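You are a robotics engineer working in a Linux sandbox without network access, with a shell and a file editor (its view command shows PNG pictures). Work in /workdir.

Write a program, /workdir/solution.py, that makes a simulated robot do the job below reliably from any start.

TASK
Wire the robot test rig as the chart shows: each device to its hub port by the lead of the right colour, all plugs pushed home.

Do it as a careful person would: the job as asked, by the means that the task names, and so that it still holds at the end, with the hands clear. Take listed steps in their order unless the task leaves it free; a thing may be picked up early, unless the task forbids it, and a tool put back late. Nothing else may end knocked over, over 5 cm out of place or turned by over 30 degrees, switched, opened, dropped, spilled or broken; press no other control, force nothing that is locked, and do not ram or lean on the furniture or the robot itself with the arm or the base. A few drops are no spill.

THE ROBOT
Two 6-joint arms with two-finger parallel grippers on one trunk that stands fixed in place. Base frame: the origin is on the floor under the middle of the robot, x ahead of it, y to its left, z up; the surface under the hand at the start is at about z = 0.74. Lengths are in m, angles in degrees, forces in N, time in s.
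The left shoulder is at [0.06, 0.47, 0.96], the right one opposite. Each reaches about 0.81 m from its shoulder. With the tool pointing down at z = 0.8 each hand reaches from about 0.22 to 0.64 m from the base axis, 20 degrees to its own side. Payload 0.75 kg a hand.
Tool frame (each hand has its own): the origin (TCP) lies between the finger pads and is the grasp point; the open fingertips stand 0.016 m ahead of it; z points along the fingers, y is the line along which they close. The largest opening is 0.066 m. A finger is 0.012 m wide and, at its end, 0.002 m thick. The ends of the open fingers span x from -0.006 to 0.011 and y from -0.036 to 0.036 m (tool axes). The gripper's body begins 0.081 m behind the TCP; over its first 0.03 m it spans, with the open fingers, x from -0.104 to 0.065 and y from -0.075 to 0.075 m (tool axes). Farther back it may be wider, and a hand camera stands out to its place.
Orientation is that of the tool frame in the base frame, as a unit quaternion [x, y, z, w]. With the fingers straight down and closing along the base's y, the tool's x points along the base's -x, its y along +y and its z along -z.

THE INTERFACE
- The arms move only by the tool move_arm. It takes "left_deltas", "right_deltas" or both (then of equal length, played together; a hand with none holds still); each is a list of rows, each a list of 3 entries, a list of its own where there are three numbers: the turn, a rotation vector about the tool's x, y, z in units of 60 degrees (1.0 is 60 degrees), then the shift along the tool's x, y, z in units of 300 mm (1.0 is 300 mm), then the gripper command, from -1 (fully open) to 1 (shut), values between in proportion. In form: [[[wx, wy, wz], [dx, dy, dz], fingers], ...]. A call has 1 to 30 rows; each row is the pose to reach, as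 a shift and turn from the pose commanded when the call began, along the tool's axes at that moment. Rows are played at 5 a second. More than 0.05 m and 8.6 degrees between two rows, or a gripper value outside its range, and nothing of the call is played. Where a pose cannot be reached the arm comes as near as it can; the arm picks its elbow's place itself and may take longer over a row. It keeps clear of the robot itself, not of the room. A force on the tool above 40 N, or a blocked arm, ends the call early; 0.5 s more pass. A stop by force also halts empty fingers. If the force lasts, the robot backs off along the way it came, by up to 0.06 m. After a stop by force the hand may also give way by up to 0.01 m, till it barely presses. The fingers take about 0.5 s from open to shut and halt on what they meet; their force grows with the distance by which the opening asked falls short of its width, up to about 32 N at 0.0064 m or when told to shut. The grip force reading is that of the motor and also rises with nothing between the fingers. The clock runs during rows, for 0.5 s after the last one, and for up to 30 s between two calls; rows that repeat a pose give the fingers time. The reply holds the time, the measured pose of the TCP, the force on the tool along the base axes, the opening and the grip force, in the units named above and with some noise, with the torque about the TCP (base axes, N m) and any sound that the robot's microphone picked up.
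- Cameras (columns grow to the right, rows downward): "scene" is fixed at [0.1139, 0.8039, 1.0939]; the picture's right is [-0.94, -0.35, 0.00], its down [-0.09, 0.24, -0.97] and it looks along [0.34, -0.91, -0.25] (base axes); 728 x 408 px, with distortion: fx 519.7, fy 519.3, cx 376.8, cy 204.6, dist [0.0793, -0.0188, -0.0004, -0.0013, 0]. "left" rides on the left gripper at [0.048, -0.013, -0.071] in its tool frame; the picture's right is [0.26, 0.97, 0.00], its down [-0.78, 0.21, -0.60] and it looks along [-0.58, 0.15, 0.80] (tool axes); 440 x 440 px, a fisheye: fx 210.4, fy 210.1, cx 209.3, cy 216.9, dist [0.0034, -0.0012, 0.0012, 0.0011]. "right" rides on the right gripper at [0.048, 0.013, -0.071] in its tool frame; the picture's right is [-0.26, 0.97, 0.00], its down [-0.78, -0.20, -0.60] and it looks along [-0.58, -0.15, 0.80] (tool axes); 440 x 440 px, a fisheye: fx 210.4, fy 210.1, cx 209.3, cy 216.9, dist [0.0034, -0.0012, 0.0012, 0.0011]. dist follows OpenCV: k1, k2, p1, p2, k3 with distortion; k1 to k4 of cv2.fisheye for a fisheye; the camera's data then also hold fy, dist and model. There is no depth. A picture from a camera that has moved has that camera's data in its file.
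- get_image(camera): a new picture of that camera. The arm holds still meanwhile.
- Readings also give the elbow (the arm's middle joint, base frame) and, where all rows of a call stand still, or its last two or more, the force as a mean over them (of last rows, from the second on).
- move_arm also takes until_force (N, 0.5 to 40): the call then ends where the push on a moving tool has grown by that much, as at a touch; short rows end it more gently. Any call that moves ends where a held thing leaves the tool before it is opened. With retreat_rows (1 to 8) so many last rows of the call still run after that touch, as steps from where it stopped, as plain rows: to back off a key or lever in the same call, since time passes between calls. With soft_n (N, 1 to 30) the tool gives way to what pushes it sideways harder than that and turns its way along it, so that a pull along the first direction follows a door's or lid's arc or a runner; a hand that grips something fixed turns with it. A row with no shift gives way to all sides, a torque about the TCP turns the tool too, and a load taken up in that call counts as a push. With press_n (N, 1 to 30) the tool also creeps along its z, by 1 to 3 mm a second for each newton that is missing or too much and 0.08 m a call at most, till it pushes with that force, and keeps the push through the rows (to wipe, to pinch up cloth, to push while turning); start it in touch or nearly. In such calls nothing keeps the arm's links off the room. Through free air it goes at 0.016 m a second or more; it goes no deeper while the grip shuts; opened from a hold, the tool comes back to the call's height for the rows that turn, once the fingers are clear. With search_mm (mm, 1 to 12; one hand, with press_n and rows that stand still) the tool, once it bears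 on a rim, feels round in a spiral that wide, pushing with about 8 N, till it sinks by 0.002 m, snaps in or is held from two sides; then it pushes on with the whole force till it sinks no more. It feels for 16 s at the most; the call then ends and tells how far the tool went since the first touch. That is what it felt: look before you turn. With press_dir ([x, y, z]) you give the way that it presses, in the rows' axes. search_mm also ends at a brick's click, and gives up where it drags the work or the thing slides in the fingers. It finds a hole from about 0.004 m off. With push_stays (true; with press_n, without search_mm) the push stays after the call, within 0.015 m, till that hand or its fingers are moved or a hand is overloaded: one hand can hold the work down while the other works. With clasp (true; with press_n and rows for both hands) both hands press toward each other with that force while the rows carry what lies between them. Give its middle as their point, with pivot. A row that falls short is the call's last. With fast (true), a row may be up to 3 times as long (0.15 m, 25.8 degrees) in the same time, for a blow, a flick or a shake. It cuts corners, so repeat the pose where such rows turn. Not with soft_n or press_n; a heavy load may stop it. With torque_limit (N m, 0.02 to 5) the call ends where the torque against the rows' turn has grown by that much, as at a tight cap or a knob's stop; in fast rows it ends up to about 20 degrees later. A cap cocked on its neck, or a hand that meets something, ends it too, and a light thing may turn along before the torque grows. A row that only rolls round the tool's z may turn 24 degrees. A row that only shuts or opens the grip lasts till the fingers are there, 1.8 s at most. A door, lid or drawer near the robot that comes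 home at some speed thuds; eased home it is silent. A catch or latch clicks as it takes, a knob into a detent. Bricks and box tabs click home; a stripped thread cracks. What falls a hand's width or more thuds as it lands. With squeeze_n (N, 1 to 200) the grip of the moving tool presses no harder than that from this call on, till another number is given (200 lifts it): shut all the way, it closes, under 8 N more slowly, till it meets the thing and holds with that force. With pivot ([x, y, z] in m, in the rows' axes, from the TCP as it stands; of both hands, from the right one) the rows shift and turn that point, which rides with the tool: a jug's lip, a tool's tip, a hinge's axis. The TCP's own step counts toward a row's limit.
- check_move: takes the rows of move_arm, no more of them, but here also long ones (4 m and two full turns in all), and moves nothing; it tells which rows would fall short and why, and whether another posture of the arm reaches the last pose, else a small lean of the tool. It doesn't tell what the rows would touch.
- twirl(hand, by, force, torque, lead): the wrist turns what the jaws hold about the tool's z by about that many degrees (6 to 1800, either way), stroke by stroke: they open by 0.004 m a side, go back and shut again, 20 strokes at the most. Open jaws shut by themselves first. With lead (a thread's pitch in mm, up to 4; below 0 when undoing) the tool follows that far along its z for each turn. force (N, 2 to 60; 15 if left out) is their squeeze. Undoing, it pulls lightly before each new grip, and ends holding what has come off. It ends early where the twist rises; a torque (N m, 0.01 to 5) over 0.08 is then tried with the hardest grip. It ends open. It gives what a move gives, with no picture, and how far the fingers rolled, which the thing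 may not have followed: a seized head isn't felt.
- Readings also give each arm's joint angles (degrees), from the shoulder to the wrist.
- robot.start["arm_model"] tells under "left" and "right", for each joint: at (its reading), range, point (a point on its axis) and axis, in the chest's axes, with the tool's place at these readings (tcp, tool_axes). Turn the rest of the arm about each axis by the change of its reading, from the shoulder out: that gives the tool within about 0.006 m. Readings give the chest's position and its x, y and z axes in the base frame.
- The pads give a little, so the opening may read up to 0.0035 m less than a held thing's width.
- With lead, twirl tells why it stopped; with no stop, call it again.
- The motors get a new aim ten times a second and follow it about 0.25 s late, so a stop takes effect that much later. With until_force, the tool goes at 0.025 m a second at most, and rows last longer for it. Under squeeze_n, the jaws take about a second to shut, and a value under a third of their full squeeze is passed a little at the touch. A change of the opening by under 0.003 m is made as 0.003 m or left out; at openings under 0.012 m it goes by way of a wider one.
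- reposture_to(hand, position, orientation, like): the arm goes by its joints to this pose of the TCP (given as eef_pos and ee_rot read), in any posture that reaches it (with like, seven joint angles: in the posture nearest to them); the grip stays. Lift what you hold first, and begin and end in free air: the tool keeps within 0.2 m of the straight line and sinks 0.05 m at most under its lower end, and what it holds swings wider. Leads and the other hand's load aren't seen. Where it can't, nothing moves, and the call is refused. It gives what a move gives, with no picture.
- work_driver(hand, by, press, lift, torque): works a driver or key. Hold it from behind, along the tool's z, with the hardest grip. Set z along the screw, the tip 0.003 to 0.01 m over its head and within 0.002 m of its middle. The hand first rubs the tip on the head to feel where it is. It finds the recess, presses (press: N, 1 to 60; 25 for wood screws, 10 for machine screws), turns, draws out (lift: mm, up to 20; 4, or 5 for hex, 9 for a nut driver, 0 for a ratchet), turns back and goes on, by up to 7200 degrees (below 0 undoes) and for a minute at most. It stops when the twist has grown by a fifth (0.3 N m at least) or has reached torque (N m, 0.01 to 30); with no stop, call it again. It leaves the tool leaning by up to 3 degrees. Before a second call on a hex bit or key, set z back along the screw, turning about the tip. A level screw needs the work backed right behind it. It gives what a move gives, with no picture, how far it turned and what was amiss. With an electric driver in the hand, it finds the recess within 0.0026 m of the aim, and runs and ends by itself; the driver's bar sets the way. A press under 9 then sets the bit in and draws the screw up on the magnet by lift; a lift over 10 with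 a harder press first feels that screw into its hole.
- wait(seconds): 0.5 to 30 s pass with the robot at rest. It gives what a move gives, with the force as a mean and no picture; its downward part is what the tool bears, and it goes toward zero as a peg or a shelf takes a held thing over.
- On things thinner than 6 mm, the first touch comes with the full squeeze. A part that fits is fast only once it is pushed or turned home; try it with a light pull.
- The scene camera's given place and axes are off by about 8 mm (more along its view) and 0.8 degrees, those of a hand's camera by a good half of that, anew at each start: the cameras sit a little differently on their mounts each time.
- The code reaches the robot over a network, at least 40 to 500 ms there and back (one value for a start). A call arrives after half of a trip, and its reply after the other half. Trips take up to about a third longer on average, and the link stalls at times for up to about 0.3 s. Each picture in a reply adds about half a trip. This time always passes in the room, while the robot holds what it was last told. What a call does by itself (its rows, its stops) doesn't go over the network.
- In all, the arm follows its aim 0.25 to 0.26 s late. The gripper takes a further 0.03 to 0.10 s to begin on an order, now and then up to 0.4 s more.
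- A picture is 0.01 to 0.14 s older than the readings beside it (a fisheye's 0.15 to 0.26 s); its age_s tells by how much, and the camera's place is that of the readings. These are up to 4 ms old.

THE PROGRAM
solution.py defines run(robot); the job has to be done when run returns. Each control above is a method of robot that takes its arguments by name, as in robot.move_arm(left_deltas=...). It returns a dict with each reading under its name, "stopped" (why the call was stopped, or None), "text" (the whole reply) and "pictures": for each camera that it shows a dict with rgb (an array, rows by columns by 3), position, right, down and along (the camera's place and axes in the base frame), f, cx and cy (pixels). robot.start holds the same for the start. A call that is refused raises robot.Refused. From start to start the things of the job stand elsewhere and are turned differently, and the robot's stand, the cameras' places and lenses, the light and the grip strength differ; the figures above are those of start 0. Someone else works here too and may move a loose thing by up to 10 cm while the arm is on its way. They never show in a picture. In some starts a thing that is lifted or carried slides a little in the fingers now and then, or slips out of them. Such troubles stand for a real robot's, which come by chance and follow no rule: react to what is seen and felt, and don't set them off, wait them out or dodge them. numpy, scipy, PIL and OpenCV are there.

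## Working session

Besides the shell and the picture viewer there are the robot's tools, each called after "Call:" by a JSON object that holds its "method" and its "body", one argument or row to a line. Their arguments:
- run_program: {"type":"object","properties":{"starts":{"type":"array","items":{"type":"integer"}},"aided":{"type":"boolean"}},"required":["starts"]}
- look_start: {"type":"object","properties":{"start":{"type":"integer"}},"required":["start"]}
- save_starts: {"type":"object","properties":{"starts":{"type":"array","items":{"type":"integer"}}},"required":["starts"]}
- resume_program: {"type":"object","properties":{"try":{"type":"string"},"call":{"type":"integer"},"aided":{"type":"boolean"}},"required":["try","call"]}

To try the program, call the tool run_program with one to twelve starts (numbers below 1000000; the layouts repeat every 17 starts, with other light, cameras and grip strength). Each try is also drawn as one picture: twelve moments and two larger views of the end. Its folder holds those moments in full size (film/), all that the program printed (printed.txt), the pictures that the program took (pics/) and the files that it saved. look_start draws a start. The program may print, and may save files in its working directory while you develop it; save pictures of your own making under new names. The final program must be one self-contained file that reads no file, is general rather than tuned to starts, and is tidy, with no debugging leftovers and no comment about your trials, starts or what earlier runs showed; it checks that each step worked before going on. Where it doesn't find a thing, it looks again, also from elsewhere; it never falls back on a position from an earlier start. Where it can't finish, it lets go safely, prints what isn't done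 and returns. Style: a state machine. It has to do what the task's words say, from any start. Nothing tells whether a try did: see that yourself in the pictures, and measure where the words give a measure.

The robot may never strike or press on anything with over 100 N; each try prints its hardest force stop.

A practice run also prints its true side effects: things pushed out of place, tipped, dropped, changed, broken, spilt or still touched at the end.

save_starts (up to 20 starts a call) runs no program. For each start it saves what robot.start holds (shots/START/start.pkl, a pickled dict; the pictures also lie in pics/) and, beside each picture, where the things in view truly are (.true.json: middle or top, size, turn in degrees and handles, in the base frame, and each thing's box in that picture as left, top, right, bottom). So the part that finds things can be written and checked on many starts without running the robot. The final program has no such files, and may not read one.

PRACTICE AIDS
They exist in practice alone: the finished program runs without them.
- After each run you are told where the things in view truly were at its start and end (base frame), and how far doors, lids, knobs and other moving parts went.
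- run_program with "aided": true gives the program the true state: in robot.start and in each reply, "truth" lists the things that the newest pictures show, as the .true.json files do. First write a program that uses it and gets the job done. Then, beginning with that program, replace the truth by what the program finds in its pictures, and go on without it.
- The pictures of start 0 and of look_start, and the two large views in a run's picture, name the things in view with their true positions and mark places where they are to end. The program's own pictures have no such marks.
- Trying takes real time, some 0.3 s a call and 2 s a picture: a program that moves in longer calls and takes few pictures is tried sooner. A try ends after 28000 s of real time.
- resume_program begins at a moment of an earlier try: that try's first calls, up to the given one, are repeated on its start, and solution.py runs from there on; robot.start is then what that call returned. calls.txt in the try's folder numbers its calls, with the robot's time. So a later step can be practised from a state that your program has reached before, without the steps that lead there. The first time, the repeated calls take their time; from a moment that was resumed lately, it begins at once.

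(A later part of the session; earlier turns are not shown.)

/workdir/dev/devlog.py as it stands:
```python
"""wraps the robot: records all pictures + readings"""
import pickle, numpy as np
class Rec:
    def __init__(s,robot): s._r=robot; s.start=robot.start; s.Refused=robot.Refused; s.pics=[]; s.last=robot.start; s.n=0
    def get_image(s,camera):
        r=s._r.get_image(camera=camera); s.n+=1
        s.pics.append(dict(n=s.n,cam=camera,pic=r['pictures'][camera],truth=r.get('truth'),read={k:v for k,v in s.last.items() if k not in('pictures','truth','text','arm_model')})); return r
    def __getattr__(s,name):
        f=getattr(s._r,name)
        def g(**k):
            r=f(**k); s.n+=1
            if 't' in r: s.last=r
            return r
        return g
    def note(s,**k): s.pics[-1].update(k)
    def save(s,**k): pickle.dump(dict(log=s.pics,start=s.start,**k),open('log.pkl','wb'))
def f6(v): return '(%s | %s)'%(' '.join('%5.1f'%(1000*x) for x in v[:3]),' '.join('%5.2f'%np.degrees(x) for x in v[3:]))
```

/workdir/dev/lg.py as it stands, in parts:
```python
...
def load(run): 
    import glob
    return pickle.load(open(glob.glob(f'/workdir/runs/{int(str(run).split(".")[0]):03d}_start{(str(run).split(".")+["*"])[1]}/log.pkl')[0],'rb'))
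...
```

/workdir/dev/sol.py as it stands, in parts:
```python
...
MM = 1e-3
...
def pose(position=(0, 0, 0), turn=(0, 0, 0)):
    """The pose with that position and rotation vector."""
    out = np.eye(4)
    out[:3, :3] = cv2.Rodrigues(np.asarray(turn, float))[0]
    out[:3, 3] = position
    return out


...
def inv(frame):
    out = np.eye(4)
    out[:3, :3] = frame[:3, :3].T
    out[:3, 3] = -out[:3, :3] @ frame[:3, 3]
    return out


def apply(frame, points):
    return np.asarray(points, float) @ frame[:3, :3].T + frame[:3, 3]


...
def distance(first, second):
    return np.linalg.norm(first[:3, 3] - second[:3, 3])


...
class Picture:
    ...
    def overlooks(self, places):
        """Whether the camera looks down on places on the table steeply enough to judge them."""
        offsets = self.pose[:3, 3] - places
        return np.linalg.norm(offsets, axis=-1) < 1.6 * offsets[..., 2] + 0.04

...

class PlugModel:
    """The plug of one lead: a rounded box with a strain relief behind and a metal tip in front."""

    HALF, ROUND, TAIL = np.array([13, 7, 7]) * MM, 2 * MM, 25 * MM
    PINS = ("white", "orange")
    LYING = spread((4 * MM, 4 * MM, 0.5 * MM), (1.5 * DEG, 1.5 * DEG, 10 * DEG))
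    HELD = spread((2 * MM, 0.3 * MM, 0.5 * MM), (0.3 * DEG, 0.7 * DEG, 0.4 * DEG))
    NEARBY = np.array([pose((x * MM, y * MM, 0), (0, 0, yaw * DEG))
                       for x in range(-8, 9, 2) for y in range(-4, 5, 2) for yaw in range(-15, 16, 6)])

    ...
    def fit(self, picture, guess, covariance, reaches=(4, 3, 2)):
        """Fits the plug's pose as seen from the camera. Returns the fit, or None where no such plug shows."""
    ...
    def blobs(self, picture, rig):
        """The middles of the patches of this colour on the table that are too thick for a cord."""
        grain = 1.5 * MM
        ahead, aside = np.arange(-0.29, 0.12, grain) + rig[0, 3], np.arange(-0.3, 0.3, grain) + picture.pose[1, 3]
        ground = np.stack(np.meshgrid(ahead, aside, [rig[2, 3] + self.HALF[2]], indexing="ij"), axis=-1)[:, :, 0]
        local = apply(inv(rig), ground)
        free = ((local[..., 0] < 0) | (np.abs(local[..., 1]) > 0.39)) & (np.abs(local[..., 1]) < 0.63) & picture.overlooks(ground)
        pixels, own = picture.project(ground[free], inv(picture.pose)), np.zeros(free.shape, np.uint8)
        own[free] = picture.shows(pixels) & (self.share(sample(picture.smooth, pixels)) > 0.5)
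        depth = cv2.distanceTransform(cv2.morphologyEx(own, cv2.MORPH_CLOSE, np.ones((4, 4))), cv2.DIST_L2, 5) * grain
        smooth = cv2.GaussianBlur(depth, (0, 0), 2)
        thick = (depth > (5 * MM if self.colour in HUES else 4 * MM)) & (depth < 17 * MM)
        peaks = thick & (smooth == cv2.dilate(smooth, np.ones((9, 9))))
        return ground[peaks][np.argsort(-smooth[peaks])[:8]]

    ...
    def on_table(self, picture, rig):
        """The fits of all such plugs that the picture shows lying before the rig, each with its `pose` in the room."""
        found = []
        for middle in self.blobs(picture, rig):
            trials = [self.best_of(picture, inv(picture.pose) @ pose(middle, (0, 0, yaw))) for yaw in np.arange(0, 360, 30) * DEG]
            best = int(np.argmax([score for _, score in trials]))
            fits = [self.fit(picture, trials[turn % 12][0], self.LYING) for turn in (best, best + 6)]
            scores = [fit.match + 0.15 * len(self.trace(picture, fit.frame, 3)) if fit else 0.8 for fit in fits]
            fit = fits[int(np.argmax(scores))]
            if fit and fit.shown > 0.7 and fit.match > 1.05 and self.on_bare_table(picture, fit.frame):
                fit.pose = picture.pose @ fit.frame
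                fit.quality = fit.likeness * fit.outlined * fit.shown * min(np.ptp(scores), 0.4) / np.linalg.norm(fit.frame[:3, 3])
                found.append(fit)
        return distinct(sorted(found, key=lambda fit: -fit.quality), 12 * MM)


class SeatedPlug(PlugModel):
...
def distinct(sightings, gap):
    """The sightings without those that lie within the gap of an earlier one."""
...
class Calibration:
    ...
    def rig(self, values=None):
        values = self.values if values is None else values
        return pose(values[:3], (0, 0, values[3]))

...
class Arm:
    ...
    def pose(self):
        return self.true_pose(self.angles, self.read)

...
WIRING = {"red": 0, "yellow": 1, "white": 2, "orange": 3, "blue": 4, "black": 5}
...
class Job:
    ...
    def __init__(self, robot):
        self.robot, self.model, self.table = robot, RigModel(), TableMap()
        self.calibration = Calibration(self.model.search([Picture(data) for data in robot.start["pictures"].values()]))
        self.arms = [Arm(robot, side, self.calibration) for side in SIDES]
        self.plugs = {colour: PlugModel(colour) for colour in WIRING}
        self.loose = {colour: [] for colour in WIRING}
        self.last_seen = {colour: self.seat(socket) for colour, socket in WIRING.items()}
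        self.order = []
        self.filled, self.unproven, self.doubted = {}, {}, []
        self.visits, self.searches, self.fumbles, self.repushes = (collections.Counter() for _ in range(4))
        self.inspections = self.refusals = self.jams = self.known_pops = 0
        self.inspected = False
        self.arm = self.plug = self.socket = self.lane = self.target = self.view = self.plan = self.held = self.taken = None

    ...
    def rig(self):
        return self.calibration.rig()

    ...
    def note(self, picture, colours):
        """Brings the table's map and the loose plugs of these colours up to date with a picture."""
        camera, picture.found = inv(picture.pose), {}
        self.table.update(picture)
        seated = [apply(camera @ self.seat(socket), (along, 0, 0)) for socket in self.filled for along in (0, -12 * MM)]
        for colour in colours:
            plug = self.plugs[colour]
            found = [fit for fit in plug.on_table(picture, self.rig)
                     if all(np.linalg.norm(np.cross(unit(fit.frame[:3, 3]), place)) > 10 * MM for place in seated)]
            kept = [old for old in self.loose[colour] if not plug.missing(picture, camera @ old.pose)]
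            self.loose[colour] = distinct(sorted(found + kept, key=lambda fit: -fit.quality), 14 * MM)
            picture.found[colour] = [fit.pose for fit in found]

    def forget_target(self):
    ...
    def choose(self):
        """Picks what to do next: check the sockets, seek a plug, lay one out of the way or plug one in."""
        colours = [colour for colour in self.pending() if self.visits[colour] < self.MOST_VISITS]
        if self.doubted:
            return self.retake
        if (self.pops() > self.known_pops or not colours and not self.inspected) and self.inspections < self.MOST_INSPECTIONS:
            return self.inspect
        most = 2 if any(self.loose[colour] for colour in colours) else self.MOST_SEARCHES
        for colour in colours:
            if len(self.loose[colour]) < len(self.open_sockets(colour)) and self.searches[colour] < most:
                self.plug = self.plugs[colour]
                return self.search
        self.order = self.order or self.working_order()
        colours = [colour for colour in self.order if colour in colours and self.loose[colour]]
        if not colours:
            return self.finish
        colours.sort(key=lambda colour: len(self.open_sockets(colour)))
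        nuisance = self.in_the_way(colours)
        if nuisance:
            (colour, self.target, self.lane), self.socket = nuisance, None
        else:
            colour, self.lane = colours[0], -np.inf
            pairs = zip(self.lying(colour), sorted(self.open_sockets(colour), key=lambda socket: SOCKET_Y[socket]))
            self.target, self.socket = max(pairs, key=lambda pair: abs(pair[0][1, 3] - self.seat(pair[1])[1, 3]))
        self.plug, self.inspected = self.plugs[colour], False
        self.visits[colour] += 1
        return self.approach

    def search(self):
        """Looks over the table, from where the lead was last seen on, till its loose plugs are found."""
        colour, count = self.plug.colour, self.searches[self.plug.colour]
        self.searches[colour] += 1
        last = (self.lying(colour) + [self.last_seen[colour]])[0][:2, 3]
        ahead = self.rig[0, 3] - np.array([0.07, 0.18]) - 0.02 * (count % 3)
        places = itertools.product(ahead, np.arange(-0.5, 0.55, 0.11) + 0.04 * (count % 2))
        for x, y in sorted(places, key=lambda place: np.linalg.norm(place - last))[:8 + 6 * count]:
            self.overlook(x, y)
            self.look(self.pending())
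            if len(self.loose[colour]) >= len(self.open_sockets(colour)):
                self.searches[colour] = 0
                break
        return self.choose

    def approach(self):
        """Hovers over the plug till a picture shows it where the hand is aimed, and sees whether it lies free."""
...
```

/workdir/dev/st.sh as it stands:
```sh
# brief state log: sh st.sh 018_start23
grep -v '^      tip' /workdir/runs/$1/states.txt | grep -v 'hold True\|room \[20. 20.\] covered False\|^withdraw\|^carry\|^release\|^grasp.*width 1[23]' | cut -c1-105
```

```bash
cd /workdir/dev; python - <<'EOF'
import re
p='parts/b_zplug.py'; s=open(p).read()
s=s.replace('''class PlugModel:
    """The plug of one lead''','''def beside_rig(rig, places, margin=0.0):
    """Whether places lie on the table before or beside the rig's board, at least the margin from it."""
    local = apply(inv(rig), places)
    aside = np.abs(local[..., 1])
    return ((local[..., 0] < -margin) | (aside > 0.39 + margin)) & (aside < 0.63)


class PlugModel:
    """The plug of one lead''')
s=s.replace('''        local = apply(inv(rig), ground)
        free = ((local[..., 0] < 0) | (np.abs(local[..., 1]) > 0.39)) & (np.abs(local[..., 1]) < 0.63) & picture.overlooks(ground)
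''','''        free = beside_rig(rig, ground) & picture.overlooks(ground)
''')
s=s.replace('''                found.append(fit)
        return distinct(sorted(found, key=lambda fit: -fit.quality), 12 * MM)
''','''                found.append(fit)
        found = [fit for fit in found if beside_rig(rig, fit.pose[:3, 3], 2 * MM)]
        return distinct(sorted(found, key=lambda fit: -fit.quality), 12 * MM)
''')
open(p,'w').write(s)
p='parts/d_job.py'; s=open(p).read()
s=s.replace('''        self.loose = {colour: [] for colour in WIRING}
''','''        self.loose, self.tried = ({colour: [] for colour in WIRING} for _ in range(2))
''')
s=s.replace('''            self.loose[colour] = distinct(sorted(found + kept, key=lambda fit: -fit.quality), 14 * MM)
            picture.found[colour] = [fit.pose for fit in found]
''','''            sightings = [fit for fit in found + kept if not self.futile(colour, fit.pose)]
            self.loose[colour] = distinct(sorted(sightings, key=lambda fit: -fit.quality), 14 * MM)
            picture.found[colour] = [fit.pose for fit in found]

    def futile(self, colour, plug):
        """Whether the hand went so often in vain for a plug at this pose that it may be something else."""
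        return sum(distance(plug, target) < 12 * MM for target in self.tried[colour]) >= 4
''')
s=s.replace('''        self.visits[colour] += 1
        return self.approach
''','''        self.visits[colour] += 1
        self.tried[colour].append(self.target)
        return self.approach
''')
s=s.replace('''                self.searches[colour] = 0
                break
        return self.choose
''','''                self.searches[colour] = 0
                return self.choose
        self.tried[colour].clear()
        return self.choose
''')
open(p,'w').write(s)
EOF
sh build.sh; diff -r parts parts_v5; cat ../solution.py
cat > inj_nofoot.py <<'EOF'
import sys; sys.path.insert(0,'/workdir/dev')
import sol
_b=sol.beside_rig
sol.beside_rig=lambda rig,places,margin=0.0: True if margin else _b(rig,places)
from devjob import *
EOF
cp inj_nofoot.py ../solution.py
```

```text
diff -r parts/b_zplug.py parts_v5/b_zplug.py
39,45d38
< def beside_rig(rig, places, margin=0.0):
<     """Whether places lie on the table before or beside the rig's board, at least the margin from it."""
<     local = apply(inv(rig), places)
<     aside = np.abs(local[..., 1])
<     return ((local[..., 0] < -margin) | (aside > 0.39 + margin)) & (aside < 0.63)
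< 
< 
201c194,195
<         free = beside_rig(rig, ground) & picture.overlooks(ground)
---
>         local = apply(inv(rig), ground)
>         free = ((local[..., 0] < 0) | (np.abs(local[..., 1]) > 0.39)) & (np.abs(local[..., 1]) < 0.63) & picture.overlooks(ground)
232d225
<         found = [fit for fit in found if beside_rig(rig, fit.pose[:3, 3], 2 * MM)]
diff -r parts/d_job.py parts_v5/d_job.py
48c48
<         self.loose, self.tried = ({colour: [] for colour in WIRING} for _ in range(2))
---
>         self.loose = {colour: [] for colour in WIRING}
133,134c133
<             sightings = [fit for fit in found + kept if not self.futile(colour, fit.pose)]
<             self.loose[colour] = distinct(sorted(sightings, key=lambda fit: -fit.quality), 14 * MM)
---
>             self.loose[colour] = distinct(sorted(found + kept, key=lambda fit: -fit.quality), 14 * MM)
137,140d135
<     def futile(self, colour, plug):
<         """Whether the hand went so often in vain for a plug at this pose that it may be something else."""
<         return sum(distance(plug, target) < 12 * MM for target in self.tried[colour]) >= 4
< 
340d334
<         self.tried[colour].append(self.target)
355,356c349
<                 return self.choose
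<         self.tried[colour].clear()
---
>                 break
import sys; sys.path.insert(0,'/workdir/dev')
from devjob import *
```

Call:
{"method": "run_program", "body": {
  "starts": [85],
  "aided": true
}}

```text
start 85: the program ran to its end; ended at 791 s after 522 calls; force stops 1, the hardest at 40 N; side effects: none; picture: runs/038_start85/film.png
truly, at the start (base frame, m): red lead middle [0.261, 0.168, 0.744]; red plug middle [0.342, 0.242, 0.747], turned -62.0 degrees; red plug middle [0.367, 0.186, 0.747], turned -65.0 degrees; yellow lead middle [0.331, 0.235, 0.743]; yellow plug middle [0.414, 0.305, 0.747], turned -66.0 degrees; yellow plug middle [0.439, 0.249, 0.747], turned -67.0 degrees; white lead middle [0.261, 0.042, 0.744]; white plug middle [0.345, 0.111, 0.747], turned -66.0 degrees; white plug middle [0.372, 0.056, 0.747], turned -70.0 degrees; orange lead middle [0.261, -0.036, 0.743]; orange plug middle [0.371, -0.054, 0.747], turned -116.0 degrees; orange plug middle [0.344, -0.11, 0.747], turned -116.0 degrees; blue lead middle [0.284, -0.368, 0.743]; blue plug middle [0.374, -0.307, 0.747], turned -73.0 degrees; blue plug middle [0.393, -0.367, 0.747], turned -73.0 degrees; black lead middle [0.28, -0.184, 0.743]
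truly, at the end (base frame, m): red lead middle [0.391, 0.217, 0.761]; red plug middle [0.475, 0.335, 0.778], turned -90.0 degrees; red plug middle [0.474, 0.1, 0.777], turned -90.0 degrees; yellow lead middle [0.383, 0.158, 0.761]; yellow plug middle [0.475, 0.255, 0.778], turned -90.0 degrees; yellow plug middle [0.475, 0.06, 0.778], turned -90.0 degrees; white lead middle [0.378, 0.097, 0.759]; white plug middle [0.477, 0.175, 0.778], turned -90.0 degrees; white plug middle [0.477, 0.02, 0.778], turned -90.0 degrees; orange lead middle [0.378, -0.098, 0.759]; orange plug middle [0.477, -0.02, 0.778], turned -89.0 degrees; orange plug middle [0.477, -0.175, 0.778], turned -90.0 degrees; blue lead middle [0.382, -0.158, 0.762]; blue plug middle [0.474, -0.061, 0.778], turned -88.0 degrees; blue plug middle [0.475, -0.255, 0.778], turned -90.0 degrees; black lead middle [0.391, -0.217, 0.763]
filled 12 real 399 s t 791.4 {'grasp': 21, 'set_down': 9, 'enter': 12, 'push': 12, 'tug': 2, 'inspect': 1} pops 0
```

```bash
cd /workdir/dev; sh st.sh 038_start85 | cut -c1-150; grep -n '!' ../runs/038_start85/states.txt | grep -v snap
```

```text
survey [c0-44 p0-19] [490.7   7.1 738.6]{'red': ['[365.2 189.8] 26', '[336.9 246.4] 27'], 'yellow': ['[40
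choose [c44-44 p20-19] blue -> None lane 445 at [ 400.3 -360.3] 17
approach [c44-46 p20-20] right pitch 10 roll 0 cost 6 at [ 399.7 -360.9] 17 sock None
set_down [c55-57 p22-21] at [ 402.9 -445.3] -14
choose [c61-61 p23-22] blue -> None lane 390 at [ 381.1 -301.8] 19
approach [c61-63 p23-23] right pitch 15 roll 0 cost 1 at [ 381.9 -301.7] 21 sock None
set_down [c72-74 p25-24] at [ 379. -392.] -12
choose [c78-78 p26-25] black -> None lane 285 at [ 388.6 -211.3] -1
approach [c78-80 p26-26] right pitch 15 roll 0 cost 1 at [ 388.9 -212.6] -1 sock None
set_down [c89-91 p28-27] at [ 391.3 -290.1] -26
choose [c95-95 p29-28] black -> None lane 230 at [ 390.5 -150.8] 6
approach [c95-97 p29-29] right pitch 15 roll 0 cost 1 at [ 391.1 -151.4] 7 sock None
set_down [c106-108 p31-30] at [ 403.8 -230.3] -19
choose [c112-112 p32-31] yellow -> None lane 445 at [409.9 307.5] 26
approach [c112-115 p32-32] left pitch 15 roll 0 cost 1 at [411.6 312.1] 25 sock None
set_down [c124-126 p34-33] at [401.7 460.7] 35
choose [c130-130 p35-34] yellow -> None lane 390 at [442.2 254.2] 3
approach [c130-132 p35-35] left pitch 15 roll 0 cost 1 at [441.6 256.4] 1 sock None
set_down [c141-143 p37-36] at [403.  401.8] 35
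choose [c147-147 p38-37] red -> None lane 230 at [365.2 189.8] 26
approach [c147-149 p38-38] left pitch 15 roll 0 cost 1 at [366.8 192.8] 14 sock None
set_down [c158-160 p40-39] at [367.  244.8] 30
choose [c164-164 p41-40] white -> 2 lane -inf at [345.  115.7] 26
approach [c164-166 p41-41] left pitch 15 roll 0 cost 1 at [343.6 115.8] 26 sock 2
enter [c177-181 p44-43] [ 3.8 -0.8  0.9]
    ! 183 None snap [-19.6   3.8   1.4]
push [c181-184 p44-43] 
choose [c189-189 p45-44] white -> 8 lane -inf at [385.3  57.6] -44
approach [c189-191 p45-45] left pitch 20 roll -5 cost 9 at [386.   58.1] -44 sock 8
enter [c202-206 p48-47] [ 2.8 -0.   0.6]
    ! 208 None snap [-13.1   1.4  -1.4]
push [c206-209 p48-47] 
choose [c214-214 p49-48] red -> 6 lane -inf at [367.4 245.2] 28
approach [c214-216 p49-49] left pitch 15 roll 0 cost 1 at [368.4 245. ] 29 sock 6
enter [c227-232 p52-51] [ 3.8  0.2 -0.2]
    ! 234 None snap [-18.6   3.9   1.1]
push [c232-235 p52-51] 
choose [c240-240 p53-52] red -> 0 lane -inf at [323.7 320. ] 35
approach [c240-244 p53-54] left pitch 15 roll 0 cost 1 at [329.6 315.8] 71 sock 0
      room [20. 10.] covered False
grasp [c244-244 p55-54] width 36.0
tug [c244-252 p55-54] width 2.9
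set_down [c252-254 p55-54] at [361.4 267.2] 35
choose [c258-258 p56-55] red -> 0 lane -inf at [353.7 272.7] 64
approach [c258-260 p56-56] left pitch 15 roll 0 cost 1 at [354.3 272.2] 64 sock 0
enter [c271-275 p59-58] [ 2.5 -0.2  0.5]
    ! 277 None snap [-12.5   0.8  -3. ]
push [c275-278 p59-58] 
choose [c283-283 p60-59] yellow -> 7 lane -inf at [409.2 401.1] 56
approach [c283-285 p60-60] left pitch 15 roll 0 cost 1 at [409.1 401. ] 56 sock 7
enter [c296-300 p63-62] [ 2.4 -0.4  0.3]
    ! 302 None snap [-14.1  -0.8  -1.1]
push [c300-303 p63-62] 
choose [c308-308 p64-63] yellow -> 1 lane -inf at [367.2 307.6] 76
approach [c308-310 p64-64] left pitch 15 roll 0 cost 1 at [367.4 305.2] 75 sock 1
      room [20. 16.] covered False
enter [c321-325 p67-66] [ 2.3 -1.4 -0.2]
    ! 327 None snap [-13.6   2.   -1.5]
push [c325-328 p67-66] 
choose [c333-333 p68-67] orange -> 3 lane -inf at [ 345.3 -104.1] -26
approach [c333-336 p68-68] right pitch 15 roll 0 cost 1 at [ 346.9 -104.8] -26 sock 3
enter [c347-351 p71-70] [ 3.4 -0.2 -1.3]
    ! 354 None snap [-22.3  -3.5  -1.3]
push [c351-355 p71-70] 
choose [c360-360 p72-71] orange -> 9 lane -inf at [386.5 -47.7] 45
approach [c360-362 p72-72] right pitch 20 roll 5 cost 11 at [386.4 -47.6] 45 sock 9
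enter [c373-377 p75-74] [ 3.2  0.4 -0.7]
    ! 379 None snap [-11.7  -0.5  -3.4]
push [c377-380 p75-74] 
choose [c385-385 p76-75] black -> 11 lane -inf at [ 402.8 -231.9] -21
approach [c385-387 p76-76] right pitch 15 roll 0 cost 1 at [ 404.  -232.1] -21 sock 11
enter [c398-402 p79-78] [ 2.4  0.6 -0.6]
    ! 404 None snap [-19.5  -3.9  -0.6]
push [c402-405 p79-78] 
choose [c410-410 p80-79] black -> 5 lane -inf at [ 393.4 -286.9] -56
approach [c410-412 p80-80] right pitch 15 roll 0 cost 1 at [ 394.2 -287.4] -56 sock 5
enter [c423-428 p83-82] [ 2.4  0.3 -0.6]
    ! 430 None snap [-13.   -1.2  -2.9]
push [c428-431 p83-82] 
choose [c436-436 p84-83] blue -> 10 lane -inf at [ 377.2 -393.4] -13
approach [c436-438 p84-84] right pitch 15 roll 0 cost 5 at [ 378.1 -393.4] -13 sock 10
enter [c449-454 p87-86] [ 3.1  1.6 -0.6]
    ! 457 None snap [-17.3  -0.9  -2.5]
push [c454-458 p87-86] 
choose [c463-463 p88-87] blue -> 4 lane -inf at [ 358.2 -254. ] -59
approach [c463-465 p88-88] right pitch 15 roll 0 cost 1 at [ 359.  -254.6] -61 sock 4
      room [10. 20.] covered False
grasp [c465-465 p89-88] width 35.7
    ! 472 stopped in row 1 (right hand): the force on the tool passed its limit  None [1.4 1.9 3. ]
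tug [c465-473 p89-88] width 2.9
set_down [c473-475 p89-88] at [ 301.6 -232. ] -35
choose [c479-479 p90-89] blue -> 4 lane -inf at [ 284.7 -243.2] -81
approach [c479-481 p90-90] right pitch 15 roll 0 cost 1 at [ 284.8 -245. ] -81 sock 4
enter [c492-496 p93-92] [ 3.5  0.2 -0.7]
    ! 498 None snap [-18.   -3.1  -0.7]
push [c496-499 p93-92] 
choose [c504-504 p94-93] 
inspect [c504-521 p94-101] [0, 1, 2, 3, 4, 5, 6, 7, 8, 9, 10, 11] doubted []
choose [c521-521 p102-101] 
finish [c521-522 p102-101] 
report [c522-522 p102-101] 
218:    ! 472 stopped in row 1 (right hand): the force on the tool passed its limit  None [1.4 1.9 3. ]
```

```bash
cd /workdir/dev; cat lg.py; cat > t_tugf.py <<'EOF'
from replay import *
import glob,os,re,sys
np.set_printoptions(precision=1,suppress=True,linewidth=200)
for d in sorted(glob.glob('/workdir/runs/0[2-9][0-9]_start*')):
    n,st=os.path.basename(d).split('_start'); n=int(n)
    if n<int(sys.argv[1]) or not os.path.exists(d+'/log.pkl'): continue
    txt=open(d+'/states.txt').read()
    if 'passed its limit' not in txt: continue
    L=load('%d.%s'%(n,st))
    for c in map(int,re.findall(r'! (\d+) stopped',txt)):
        print(n,st,c)
        for m in L['moves']:
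            if m['call'] and c-6<=m['call']<=c+1:
                print('   ',m['call'],m['state'],m['pose'][:3,3]*1000,'tgt',m['target'][:3,3]*1000 if 'target' in m else None,'cmd-read',(m['cmd'][:3,3]-m['read'][:3,3])*1000,'F',m['force'],'w %.1f'%(m['width']*1000),'pitch %.0f'%np.degrees(np.arccos(-m['pose'][2,2])))
EOF
python t_tugf.py 28; sed -n 465,478p ../runs/038_start85/calls.txt | cut -c1-300
```

```text
import pickle, numpy as np, cv2
from PIL import Image, ImageDraw
def load(run): 
    import glob
    return pickle.load(open(glob.glob(f'/workdir/runs/{int(str(run).split(".")[0]):03d}_start{(str(run).split(".")+["*"])[1]}/log.pkl')[0],'rb'))
def grid(ims,out,cols=3,scale=1.0,labels=None,interp=cv2.INTER_CUBIC):
    ims=[cv2.resize(np.ascontiguousarray(i),None,fx=scale,fy=scale,interpolation=interp if scale>=1 else cv2.INTER_AREA) if scale!=1 else i.copy() for i in ims]
    w=max(i.shape[1] for i in ims);h=max(i.shape[0] for i in ims)
    W=np.zeros((h*((len(ims)+cols-1)//cols),w*min(cols,len(ims)),3),np.uint8)
    for k,i in enumerate(ims):
        if i.ndim==2: i=np.dstack([i]*3)
        i=np.ascontiguousarray(i)
        if labels: cv2.putText(i,str(labels[k]),(2,12),0,0.4,(255,255,0),1)
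        W[h*(k//cols):h*(k//cols)+i.shape[0],w*(k%cols):w*(k%cols)+i.shape[1]]=i
    Image.fromarray(W).save('/workdir/v/'+out)
32 54 631
    625 tug [ 454.1 -104.1  757.1] tgt None cmd-read [-0.1 -4.8 -9. ] F [-3.  -2.2  6.8] w 2.9 pitch 15
    626 tug [ 412.3 -136.5  762.9] tgt [ 413.7 -135.8  764.4] cmd-read [2.  2.4 9.7] F [ 5.8  4.1 -2.6] w 2.9 pitch 15
    627 set_down [ 404.3 -166.   784.8] tgt [ 393.6 -172.6  772.9] cmd-read [-13.3  -9.  -18.5] F [16.7 10.5  3.9] w 2.8 pitch 17
    628 set_down [ 402.6 -168.6  769.5] tgt [ 393.6 -172.6  760.9] cmd-read [-20.  -12.6 -25.6] F [20.1 10.7  6.1] w 2.7 pitch 16
    629 withdraw [ 401.9 -166.   769.5] tgt None cmd-read [-19.3 -15.2 -25.7] F [20.9 14.4  6.5] w 18.1 pitch 17
    630 withdraw [ 405.2 -165.9  821.5] tgt [ 401.9 -166.   830. ] cmd-read [-5.6 -3.7  5.6] F [17.8 13.8 -9.8] w 19.7 pitch 17
    631 withdraw [ 406.3 -154.7  842.8] tgt [ 405.2 -165.9  865. ] cmd-read [-10.8 -16.5  14. ] F [1.9 2.1 0.8] w 63.3 pitch 15
    632 withdraw [ 402.5 -165.5  865.5] tgt [ 405.2 -165.9  865. ] cmd-read [ 3.5 -0.7 -5.4] F [-3.5 -3.2  0.2] w 65.8 pitch 9
33 57 733
    727 tug [431.7 163.  773.7] tgt [432.3 162.9 775.3] cmd-read [-2.7  3.6 -5.4] F [ 2.2 -1.7  0.1] w 18.0 pitch 5
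    728 tug [432.5 162.6 766. ] tgt [432.3 162.9 764.3] cmd-read [-3.3  3.7 -7. ] F [ 1.2 -2.1  2.2] w 18.0 pitch 5
    729 tug [432.6 162.3 757.4] tgt [432.3 162.9 758.3] cmd-read [ 0.   1.4 -3.2] F [-1.3  0.5  1.5] w 18.0 pitch 5
    730 tug [433.4 161.5 756.3] tgt [432.3 162.9 755.3] cmd-read [-4.9  5.8 -7. ] F [ 1.3 -1.   5.8] w 17.7 pitch 5
    731 tug [433.5 161.5 756.3] tgt [433.4 161.5 756.3] cmd-read [ -4.8   4.7 -10.4] F [ 3.5 -3.7 11.9] w 18.0 pitch 6
    732 tug [429.8 161.8 756.3] tgt None cmd-read [ -1.1   4.4 -10.5] F [-1.7  0.1 10.3] w 0.6 pitch 5
    733 withdraw [426.4 161.9 756.4] tgt None cmd-read [  2.4   4.3 -10.6] F [-1.   0.6 -1.5] w 15.0 pitch 5
    734 withdraw [428.6 162.5 827.8] tgt [426.4 161.9 830. ] cmd-read [ 1.8 -2.4 13.5] F [-0.8  1.8 -3.9] w 22.2 pitch 5
33 59 683
    678 approach [421.7 327.7 803.5] tgt [425.8 325.7 806.8] cmd-read [-2.5 -2.   0.1] F [-0.1  0.5  1.8] w 36.0 pitch 14
    680 tug [405.4 328.4 805.7] tgt [403.2 329.6 803.9] cmd-read [-3.3  0.  -1.8] F [1.5 0.2 1.4] w 18.0 pitch 5
    681 tug [403.3 329.1 773. ] tgt [403.2 329.6 773.9] cmd-read [-4.   0.7 -0.7] F [ 1.2 -0.4  2. ] w 18.0 pitch 5
    682 tug [403.7 329.4 767.9] tgt [403.2 329.6 762.9] cmd-read [-4.6  1.1 -5.5] F [-4.9  1.1 16.2] w 17.8 pitch 5
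    683 tug [405.3 328.8 767.6] tgt [403.2 329.6 756.9] cmd-read [ -2.1  -1.1 -13.9] F [ 0.1 -0.3  6.9] w 18.0 pitch 6
    684 tug [405.3 328.7 767.8] tgt [405.3 328.8 767.6] cmd-read [-1.1 -0.1 -5.4] F [ 2.2 -0.6  5.7] w 18.0 pitch 6
37 83 538
    532 tug [370.2 316.9 807.6] tgt [371.5 314.8 805.7] cmd-read [-7.1  5.8 -9.5] F [-0.1 -0.7  2.4] w 18.1 pitch 5
    533 tug [369.1 314.4 772.6] tgt [371.5 314.8 775.7] cmd-read [-5.8  5.3 -6.2] F [-2.2  1.2  2.4] w 18.1 pitch 5
    534 tug [370.  314.3 765.4] tgt [371.5 314.8 764.7] cmd-read [-3.7  7.  -6.8] F [-2.3  1.   2. ] w 18.1 pitch 5
    535 tug [371.4 316.3 759.1] tgt [371.5 314.8 758.7] cmd-read [-3.7  5.4 -7.2] F [-3.4  2.1  1.6] w 18.1 pitch 5
    536 tug [373.4 315.7 757.4] tgt [371.5 314.8 755.7] cmd-read [-6.2  3.4 -9. ] F [-3.2  2.6  5.2] w 18.5 pitch 5
    537 tug [373.5 315.6 757.3] tgt [373.4 315.7 757.4] cmd-read [-6.   3.  -7.2] F [-3.   3.7 10.3] w 18.9 pitch 5
    538 tug [372.5 315.4 757.3] tgt None cmd-read [-5.   3.2 -7.2] F [-2.   0.3  5.1] w 4.1 pitch 6
    539 tug [347.7 270.8 762.7] tgt [348.4 270.5 763.7] cmd-read [-0.1 -0.6 -3. ] F [-2.1  3.3  0.5] w 3.0 pitch 5
38 85 472
    466 tug [ 340.2 -217.1  803.3] tgt [ 339.7 -218.4  804.1] cmd-read [-4.1 -3.8 -5.8] F [0.8 1.5 1.9] w 17.7 pitch 5
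    467 tug [ 339.9 -219.1  775. ] tgt [ 339.7 -218.4  774.1] cmd-read [-3.8 -4.5 -6.6] F [2.  1.9 2.2] w 17.7 pitch 5
    468 tug [ 339.3 -218.9  762.6] tgt [ 339.7 -218.4  763.1] cmd-read [-4.5 -3.2 -6.1] F [1.3 0.  1.4] w 17.7 pitch 5
    469 tug [ 338.7 -218.6  757.4] tgt [ 339.7 -218.4  757.1] cmd-read [-3.7 -3.  -6.5] F [-0.6 -1.4  1.3] w 17.7 pitch 5
    470 tug [ 338.5 -218.9  754.7] tgt [ 339.7 -218.4  754.1] cmd-read [ 1.9  0.4 -5.2] F [-8.4 -6.5  9.2] w 17.1 pitch 5
    471 tug [ 338.7 -218.9  754.7] tgt [ 338.5 -218.9  754.7] cmd-read [-0.7 -1.1 -5.5] F [-7.7 -7.6 12.1] w 16.8 pitch 5
    472 tug [ 339.9 -218.1  755. ] tgt None cmd-read [-1.8 -1.9 -5.7] F [1.4 1.9 3. ] w 4.6 pitch 5
    473 tug [ 316.3 -176.   760.6] tgt [ 316.5 -174.1  762.1] cmd-read [-0.7  2.  -2.8] F [-2.5 -3.3  1.6] w 2.9 pitch 5
465 699.1 s get_image
466 701.4 s move_arm
467 702.7 s move_arm
468 703.9 s move_arm
469 704.8 s move_arm
470 705.8 s move_arm
471 706.7 s move_arm
472 708.3 s move_arm
473 710.9 s move_arm
474 713.5 s move_arm
475 714.8 s move_arm
476 716.2 s move_arm
477 717.9 s move_arm
478 720.5 s move_arm
```

```bash
cd /workdir/dev; cat > t_tugf2.py <<'EOF'
from replay import *
import glob,os,re,sys
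np.set_printoptions(precision=1,suppress=True,linewidth=200)
for d in sorted(glob.glob('/workdir/runs/0[2-9][0-9]_start*')):
    n,st=os.path.basename(d).split('_start'); n=int(n)
    if n<int(sys.argv[1]) or not os.path.exists(d+'/log.pkl'): continue
    txt=open(d+'/states.txt').read()
    if '\ntug' not in txt: continue
    L=load('%d.%s'%(n,st)); M=L['moves']; stops=list(map(int,re.findall(r'! (\d+) stopped',txt)))
    for i,m in enumerate(M):
        if m['state']=='tug' and 'target' not in m:
            a,b,c=M[i-3:i]
            print(n,st,m['call'],'z-tgt %.1f %.1f'%((a['pose'][2,3]-b['target'][2,3])*1000,(b['pose'][2,3]-b['target'][2,3])*1000),'then %.1f %.1f'%((c['pose'][2,3]-b['target'][2,3])*1000,(m['pose'][2,3]-b['target'][2,3])*1000),'Fz',a['force'][2],b['force'][2],c['force'][2],m['force'][2],'w %.1f'%(m['width']*1000),'STOP'*(m['call'] in stops))
EOF
python t_tugf2.py 28
```

```text
31 110 174 z-tgt 3.0 -0.0 then -0.1 -0.2 Fz 2.5 7.9 13.3 14.6 w 3.2 
31 110 320 z-tgt 3.3 0.5 then 0.4 0.5 Fz 2.5 3.0 7.5 9.5 w 2.9 
31 120 125 z-tgt 2.4 -0.2 then -0.2 -0.2 Fz 2.1 5.5 6.5 7.7 w 5.2 
31 120 336 z-tgt 2.4 0.4 then 0.4 0.5 Fz 2.9 7.5 12.9 10.2 w 5.7 
31 120 506 z-tgt 3.0 0.3 then 0.3 0.2 Fz 1.8 8.0 14.8 8.5 w 2.9 
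31 124 127 z-tgt 2.6 0.6 then 0.5 0.1 Fz 1.6 1.5 15.2 11.8 w 3.1 
31 124 314 z-tgt 3.0 0.0 then 0.0 -0.1 Fz 0.7 2.5 5.5 9.4 w 2.3 
31 124 435 z-tgt 2.2 0.2 then 0.1 0.1 Fz 1.9 1.5 8.7 9.3 w 2.6 
31 154 129 z-tgt 1.3 1.2 then 1.1 1.2 Fz -2.4 1.5 5.7 8.4 w 5.5 
31 154 316 z-tgt 2.5 1.1 then 1.1 1.1 Fz 2.0 4.3 6.5 7.2 w 6.0 
31 154 447 z-tgt 2.8 1.0 then 1.1 1.1 Fz 2.0 10.6 11.7 8.0 w 4.7 
31 154 655 z-tgt 2.5 0.1 then -0.1 0.1 Fz 1.3 5.8 14.0 7.0 w 2.9 
31 170 262 z-tgt 4.1 0.8 then 0.7 0.5 Fz 2.1 2.7 6.1 5.7 w 3.1 
31 170 553 z-tgt 3.3 0.8 then 0.7 0.7 Fz 1.0 13.1 17.3 13.8 w 5.1 
32 51 275 z-tgt 3.4 0.2 then 0.1 -0.1 Fz 1.8 4.8 8.1 5.1 w 2.9 
32 51 364 z-tgt 3.9 0.5 then 0.6 0.6 Fz 1.2 6.2 4.9 5.1 w 6.7 
32 51 577 z-tgt 3.7 1.0 then 0.9 1.0 Fz 1.0 9.5 15.1 16.6 w 2.5 
32 52 123 z-tgt 3.7 0.9 then 0.9 1.3 Fz 2.3 -1.0 0.0 -0.8 w 5.0 
32 52 410 z-tgt 3.2 1.2 then 1.2 1.1 Fz 1.2 4.5 7.8 7.8 w 5.0 
32 52 708 z-tgt 2.8 0.9 then 0.8 0.7 Fz 1.8 3.0 8.0 7.4 w 4.9 
32 53 436 z-tgt 5.1 0.3 then 0.2 -0.1 Fz 1.9 3.7 8.6 12.1 w 4.2 
32 53 464 z-tgt 3.4 0.6 then 0.5 0.3 Fz 2.2 3.5 7.4 13.2 w 3.2 
32 53 587 z-tgt 4.2 0.2 then 0.1 0.1 Fz 2.1 8.2 12.0 12.6 w 2.9 
32 53 894 z-tgt 4.0 0.4 then 0.4 0.3 Fz 3.2 8.2 9.8 7.6 w 2.7 
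32 53 928 z-tgt 4.0 1.3 then 1.1 0.9 Fz 2.9 9.2 13.7 12.3 w 3.1 
32 53 986 z-tgt 3.2 0.9 then 0.4 0.2 Fz 2.2 2.2 4.3 7.2 w 2.6 
32 53 1108 z-tgt 3.3 1.4 then 0.1 0.1 Fz 2.4 3.2 5.7 5.3 w 2.9 
32 54 158 z-tgt 2.8 1.2 then 1.2 1.3 Fz 1.9 11.9 12.5 7.5 w 5.3 
32 54 174 z-tgt 3.3 1.6 then 1.6 1.5 Fz 1.5 7.9 10.1 11.5 w 2.9 
32 54 493 z-tgt 2.2 0.9 then 0.8 0.6 Fz 1.9 5.8 14.9 11.1 w 3.1 
32 54 625 z-tgt 4.5 0.9 then 0.8 0.7 Fz 3.9 3.5 4.6 6.8 w 2.9 
32 54 770 z-tgt 2.1 0.5 then 0.4 0.6 Fz 0.3 2.8 8.2 5.3 w 2.4 
32 54 786 z-tgt 2.8 0.5 then 0.6 0.5 Fz 2.5 2.8 10.2 12.1 w 2.1 
32 54 827 z-tgt 4.8 0.4 then 0.4 0.5 Fz 2.1 5.4 6.7 6.2 w 4.1 
32 55 363 z-tgt 3.7 0.4 then 0.3 0.3 Fz 3.0 4.4 7.4 7.1 w 6.1 
32 55 447 z-tgt 2.1 0.4 then 0.3 0.4 Fz 2.3 5.2 11.7 13.8 w 3.1 
33 56 316 z-tgt 3.7 3.2 then 3.0 2.9 Fz 3.9 9.4 11.0 12.5 w 6.0 
33 56 557 z-tgt 4.8 0.1 then 0.0 -0.0 Fz 2.2 4.5 10.2 19.5 w 3.0 
33 57 157 z-tgt 4.6 0.6 then 0.5 0.4 Fz 1.7 4.1 8.6 8.8 w 6.0 
33 57 316 z-tgt 3.3 0.7 then 0.4 0.5 Fz 1.5 3.1 6.9 10.1 w 7.2 
33 57 420 z-tgt 3.1 0.8 then 0.2 -0.0 Fz 1.7 2.6 5.1 11.5 w 3.0 
33 57 732 z-tgt 2.1 1.0 then 1.0 1.1 Fz 1.5 5.8 11.9 10.3 w 0.6 
33 57 745 z-tgt 3.4 1.5 then 1.5 0.9 Fz 2.2 8.1 10.9 13.9 w 0.9 
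33 57 758 z-tgt 3.5 1.1 then 1.1 1.0 Fz 3.5 6.9 9.4 13.7 w 1.2 
33 58 365 z-tgt 1.5 1.3 then 1.2 1.3 Fz 2.7 6.4 10.3 11.4 w 3.0 
33 59 176 z-tgt 4.2 1.0 then -0.0 -0.0 Fz 1.8 1.5 10.1 9.9 w 3.1 
33 59 322 z-tgt 4.0 0.8 then 0.2 0.3 Fz 1.4 1.4 15.7 11.6 w 4.9 
33 59 570 z-tgt 3.2 0.5 then 0.5 0.5 Fz 1.8 6.5 7.6 13.4 w 2.9 
33 59 586 z-tgt 2.5 0.8 then 0.5 0.4 Fz 1.3 2.6 4.7 8.0 w 2.2 
33 59 642 z-tgt 4.5 3.5 then 3.2 3.0 Fz 8.1 16.3 17.1 18.5 w 5.9 
33 59 685 z-tgt 11.0 10.7 then 10.9 11.2 Fz 16.2 6.9 5.7 4.7 w 13.3 
33 59 709 z-tgt 2.3 0.5 then 0.5 0.6 Fz 0.8 4.2 8.1 8.2 w 5.6 
33 59 777 z-tgt 2.5 1.0 then 1.0 1.0 Fz 2.3 6.4 13.4 13.7 w 3.1 
34 56 254 z-tgt 2.0 1.9 then 1.7 1.7 Fz 2.3 5.1 6.7 10.6 w 2.7 
34 56 402 z-tgt 2.5 0.8 then 0.0 0.2 Fz 1.9 1.8 7.8 13.5 w 3.0 
34 58 105 z-tgt 3.0 1.0 then 0.9 0.7 Fz 2.3 3.1 6.5 12.0 w 2.9 
34 58 551 z-tgt 5.0 1.0 then 0.8 0.7 Fz 1.4 3.5 10.1 13.7 w 6.7 
34 58 658 z-tgt 1.7 1.6 then 1.4 1.7 Fz 0.9 9.5 13.2 13.3 w 3.0 
34 59 176 z-tgt 3.2 0.2 then 0.2 0.2 Fz 2.0 7.0 10.0 10.9 w 3.1 
34 59 324 z-tgt 3.5 0.3 then 0.3 0.0 Fz 2.5 5.0 6.2 7.6 w 3.2 
34 59 340 z-tgt 4.0 0.1 then 0.0 0.2 Fz 2.1 7.4 13.8 9.0 w 3.1 
34 59 356 z-tgt 1.7 0.4 then 0.3 0.5 Fz 1.4 4.2 8.0 5.4 w 2.2 
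34 60 91 z-tgt 3.3 1.5 then 1.6 1.5 Fz 1.0 5.4 8.3 9.1 w 6.6 
34 60 545 z-tgt 3.0 0.3 then 0.3 0.6 Fz 1.7 9.9 13.5 10.3 w 3.1 
34 61 324 z-tgt 3.4 0.9 then 0.8 0.7 Fz 2.2 6.4 8.3 12.6 w 2.9 
34 61 501 z-tgt 3.8 1.0 then 0.7 0.5 Fz 1.7 1.3 6.5 8.4 w 2.9 
36 62 105 z-tgt 4.2 1.1 then 1.1 1.1 Fz 2.5 10.3 11.1 10.6 w 3.3 
36 62 335 z-tgt 4.1 1.2 then 1.2 1.3 Fz 2.8 4.0 5.3 9.7 w 2.6 
36 62 510 z-tgt 3.4 0.8 then 0.8 0.8 Fz 1.7 7.5 11.0 12.9 w 3.0 
36 63 235 z-tgt 1.7 0.4 then 0.3 0.3 Fz 2.2 4.7 8.9 10.4 w 0.0 
36 63 248 z-tgt 3.1 0.3 then 0.3 0.5 Fz 1.6 4.9 5.6 7.6 w 3.1 
36 63 370 z-tgt 2.7 1.0 then 1.0 1.0 Fz 2.2 10.2 14.9 19.8 w 3.1 
36 63 540 z-tgt 2.3 1.0 then 0.5 0.3 Fz 0.6 1.6 4.6 7.5 w 3.1 
36 64 575 z-tgt 3.5 1.2 then 1.1 1.2 Fz 2.4 2.3 8.3 8.1 w 5.4 
36 65 104 z-tgt 3.4 1.4 then 1.4 0.9 Fz 2.1 3.6 6.8 10.5 w 5.0 
36 65 336 z-tgt 2.8 1.6 then 1.5 1.4 Fz 1.5 7.1 9.9 9.7 w 3.1 
36 66 483 z-tgt 2.4 0.9 then 0.9 0.7 Fz 2.3 8.5 10.9 12.4 w 2.6 
36 67 141 z-tgt 5.6 4.7 then 4.5 4.0 Fz 6.2 13.6 18.4 25.8 w 3.8 
36 67 471 z-tgt 2.4 0.6 then 0.6 0.6 Fz 2.2 5.9 9.0 10.6 w 2.9 
36 68 303 z-tgt 2.2 1.0 then 1.0 1.2 Fz 1.4 7.6 14.1 19.0 w 5.8 
36 68 423 z-tgt 2.8 0.6 then -0.2 -0.4 Fz 1.8 2.1 5.2 8.3 w 2.9 
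36 69 123 z-tgt 3.1 1.1 then 0.7 0.7 Fz 1.6 2.7 7.7 9.0 w 5.1 
36 69 336 z-tgt 2.9 0.6 then 0.5 0.6 Fz 1.6 1.6 7.1 6.7 w 4.4 
36 69 607 z-tgt 2.7 0.8 then 0.8 0.9 Fz 1.2 9.5 12.0 11.3 w 3.1 
36 70 338 z-tgt 2.6 2.3 then 0.4 0.3 Fz 2.2 0.9 3.4 7.5 w 2.8 
36 70 512 z-tgt 3.6 1.5 then 1.5 1.1 Fz 2.1 10.4 16.6 12.3 w 2.8 
36 71 141 z-tgt 3.4 0.8 then 0.6 0.5 Fz 1.0 9.5 18.2 16.4 w 5.1 
36 71 474 z-tgt 2.8 -0.5 then -0.6 -0.6 Fz 0.5 6.1 5.9 10.5 w 3.1 
36 72 323 z-tgt 2.5 1.8 then 1.7 1.8 Fz 1.5 9.2 11.4 12.0 w 2.9 
36 73 127 z-tgt 1.7 1.5 then 1.3 1.5 Fz 2.5 5.0 15.1 10.5 w 2.8 
36 73 296 z-tgt 2.2 1.4 then 1.3 1.1 Fz 1.5 2.7 5.5 9.5 w 3.1 
36 73 379 z-tgt 8.4 7.2 then 6.9 6.1 Fz 8.0 14.8 16.3 14.4 w 3.1 
36 73 653 z-tgt 2.7 0.6 then -0.1 -0.1 Fz 1.7 2.5 8.0 11.9 w 2.8 
37 75 333 z-tgt 3.6 1.6 then 1.6 1.3 Fz 1.2 9.6 10.5 17.9 w 2.6 
37 76 182 z-tgt 2.3 0.2 then 0.1 -0.2 Fz 1.3 6.0 10.6 10.3 w 3.0 
37 76 328 z-tgt 2.4 0.4 then 0.3 0.2 Fz 1.9 4.7 12.6 11.0 w 3.0 
37 77 322 z-tgt 1.8 1.0 then 1.0 1.3 Fz 2.1 2.5 6.6 9.4 w 2.8 
37 77 494 z-tgt 1.1 1.1 then 0.8 0.7 Fz 2.5 2.6 7.4 10.6 w 3.1 
37 78 320 z-tgt 2.7 1.9 then 0.6 0.6 Fz 2.7 1.4 9.7 12.2 w 2.6 
37 79 105 z-tgt 3.4 2.0 then 2.0 2.0 Fz 2.9 12.4 15.2 14.1 w 3.2 
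37 79 557 z-tgt 3.4 1.5 then 1.4 1.4 Fz 2.1 4.3 10.7 11.7 w 2.7 
37 80 236 z-tgt 4.9 3.7 then 3.6 1.3 Fz 2.5 12.9 16.1 8.9 w 0.0 
37 80 381 z-tgt 2.5 0.7 then 0.7 0.6 Fz 1.9 7.0 10.3 12.0 w 3.1 
37 80 424 z-tgt 4.1 3.7 then 3.4 1.3 Fz 3.6 9.1 10.8 14.3 w 2.9 
37 82 104 z-tgt 3.5 1.2 then 1.1 1.0 Fz 1.6 8.9 13.0 13.9 w 2.9 
37 82 329 z-tgt 1.6 1.2 then 1.1 1.1 Fz 2.4 7.0 12.3 13.7 w 2.9 
37 82 400 z-tgt 5.2 1.5 then 1.5 1.1 Fz 1.5 10.2 13.7 10.0 w 3.2 
37 82 557 z-tgt 2.2 0.9 then 0.8 0.9 Fz 1.3 9.0 12.7 11.6 w 2.9 
37 83 349 z-tgt 2.6 1.2 then 0.5 0.4 Fz 1.9 2.6 4.5 7.0 w 5.2 
37 83 538 z-tgt 3.4 1.7 then 1.6 1.6 Fz 1.6 5.2 10.3 5.1 w 4.1 STOP
37 84 139 z-tgt 3.5 1.6 then 1.2 0.6 Fz 2.3 4.7 7.4 12.6 w 3.2 
37 84 457 z-tgt 2.9 0.9 then 0.9 0.8 Fz 2.2 3.0 6.6 10.6 w 2.9 
37 85 302 z-tgt 2.5 0.6 then 0.5 0.5 Fz 1.5 7.2 12.9 11.5 w 3.2 
37 85 514 z-tgt 2.7 1.0 then 0.8 0.8 Fz 2.6 1.3 9.5 11.3 w 5.2 
38 85 251 z-tgt 2.6 0.9 then 0.5 0.3 Fz 1.7 1.3 1.5 10.6 w 2.9 
38 85 472 z-tgt 3.4 0.7 then 0.7 0.9 Fz 1.3 9.2 12.1 3.0 w 4.6 STOP
```

```bash
cd /workdir/dev; cat > inj_phantom.py <<'EOF'
import sys; sys.path.insert(0,'/workdir/dev')
import sol, types, numpy as np
_o=sol.PlugModel.on_table
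def on_table(s,picture,rig):
    f=_o(s,picture,rig)
    if s.colour in('orange','white'):
        T=rig@sol.pose((0.010,0.297,0.007),(0,0,3.0)) if s.colour=='orange' else rig@sol.pose((-0.2,-0.03,0.007),(0,0,0.3))
        fr=sol.inv(picture.pose)@T
        if np.linalg.norm(fr[:3,3])<.3: f=[types.SimpleNamespace(pose=T,frame=fr,quality=9.)]+f
    return f
sol.PlugModel.on_table=on_table
from devjob import *
EOF
cp inj_phantom.py ../solution.py
```

```text
(no output)
```

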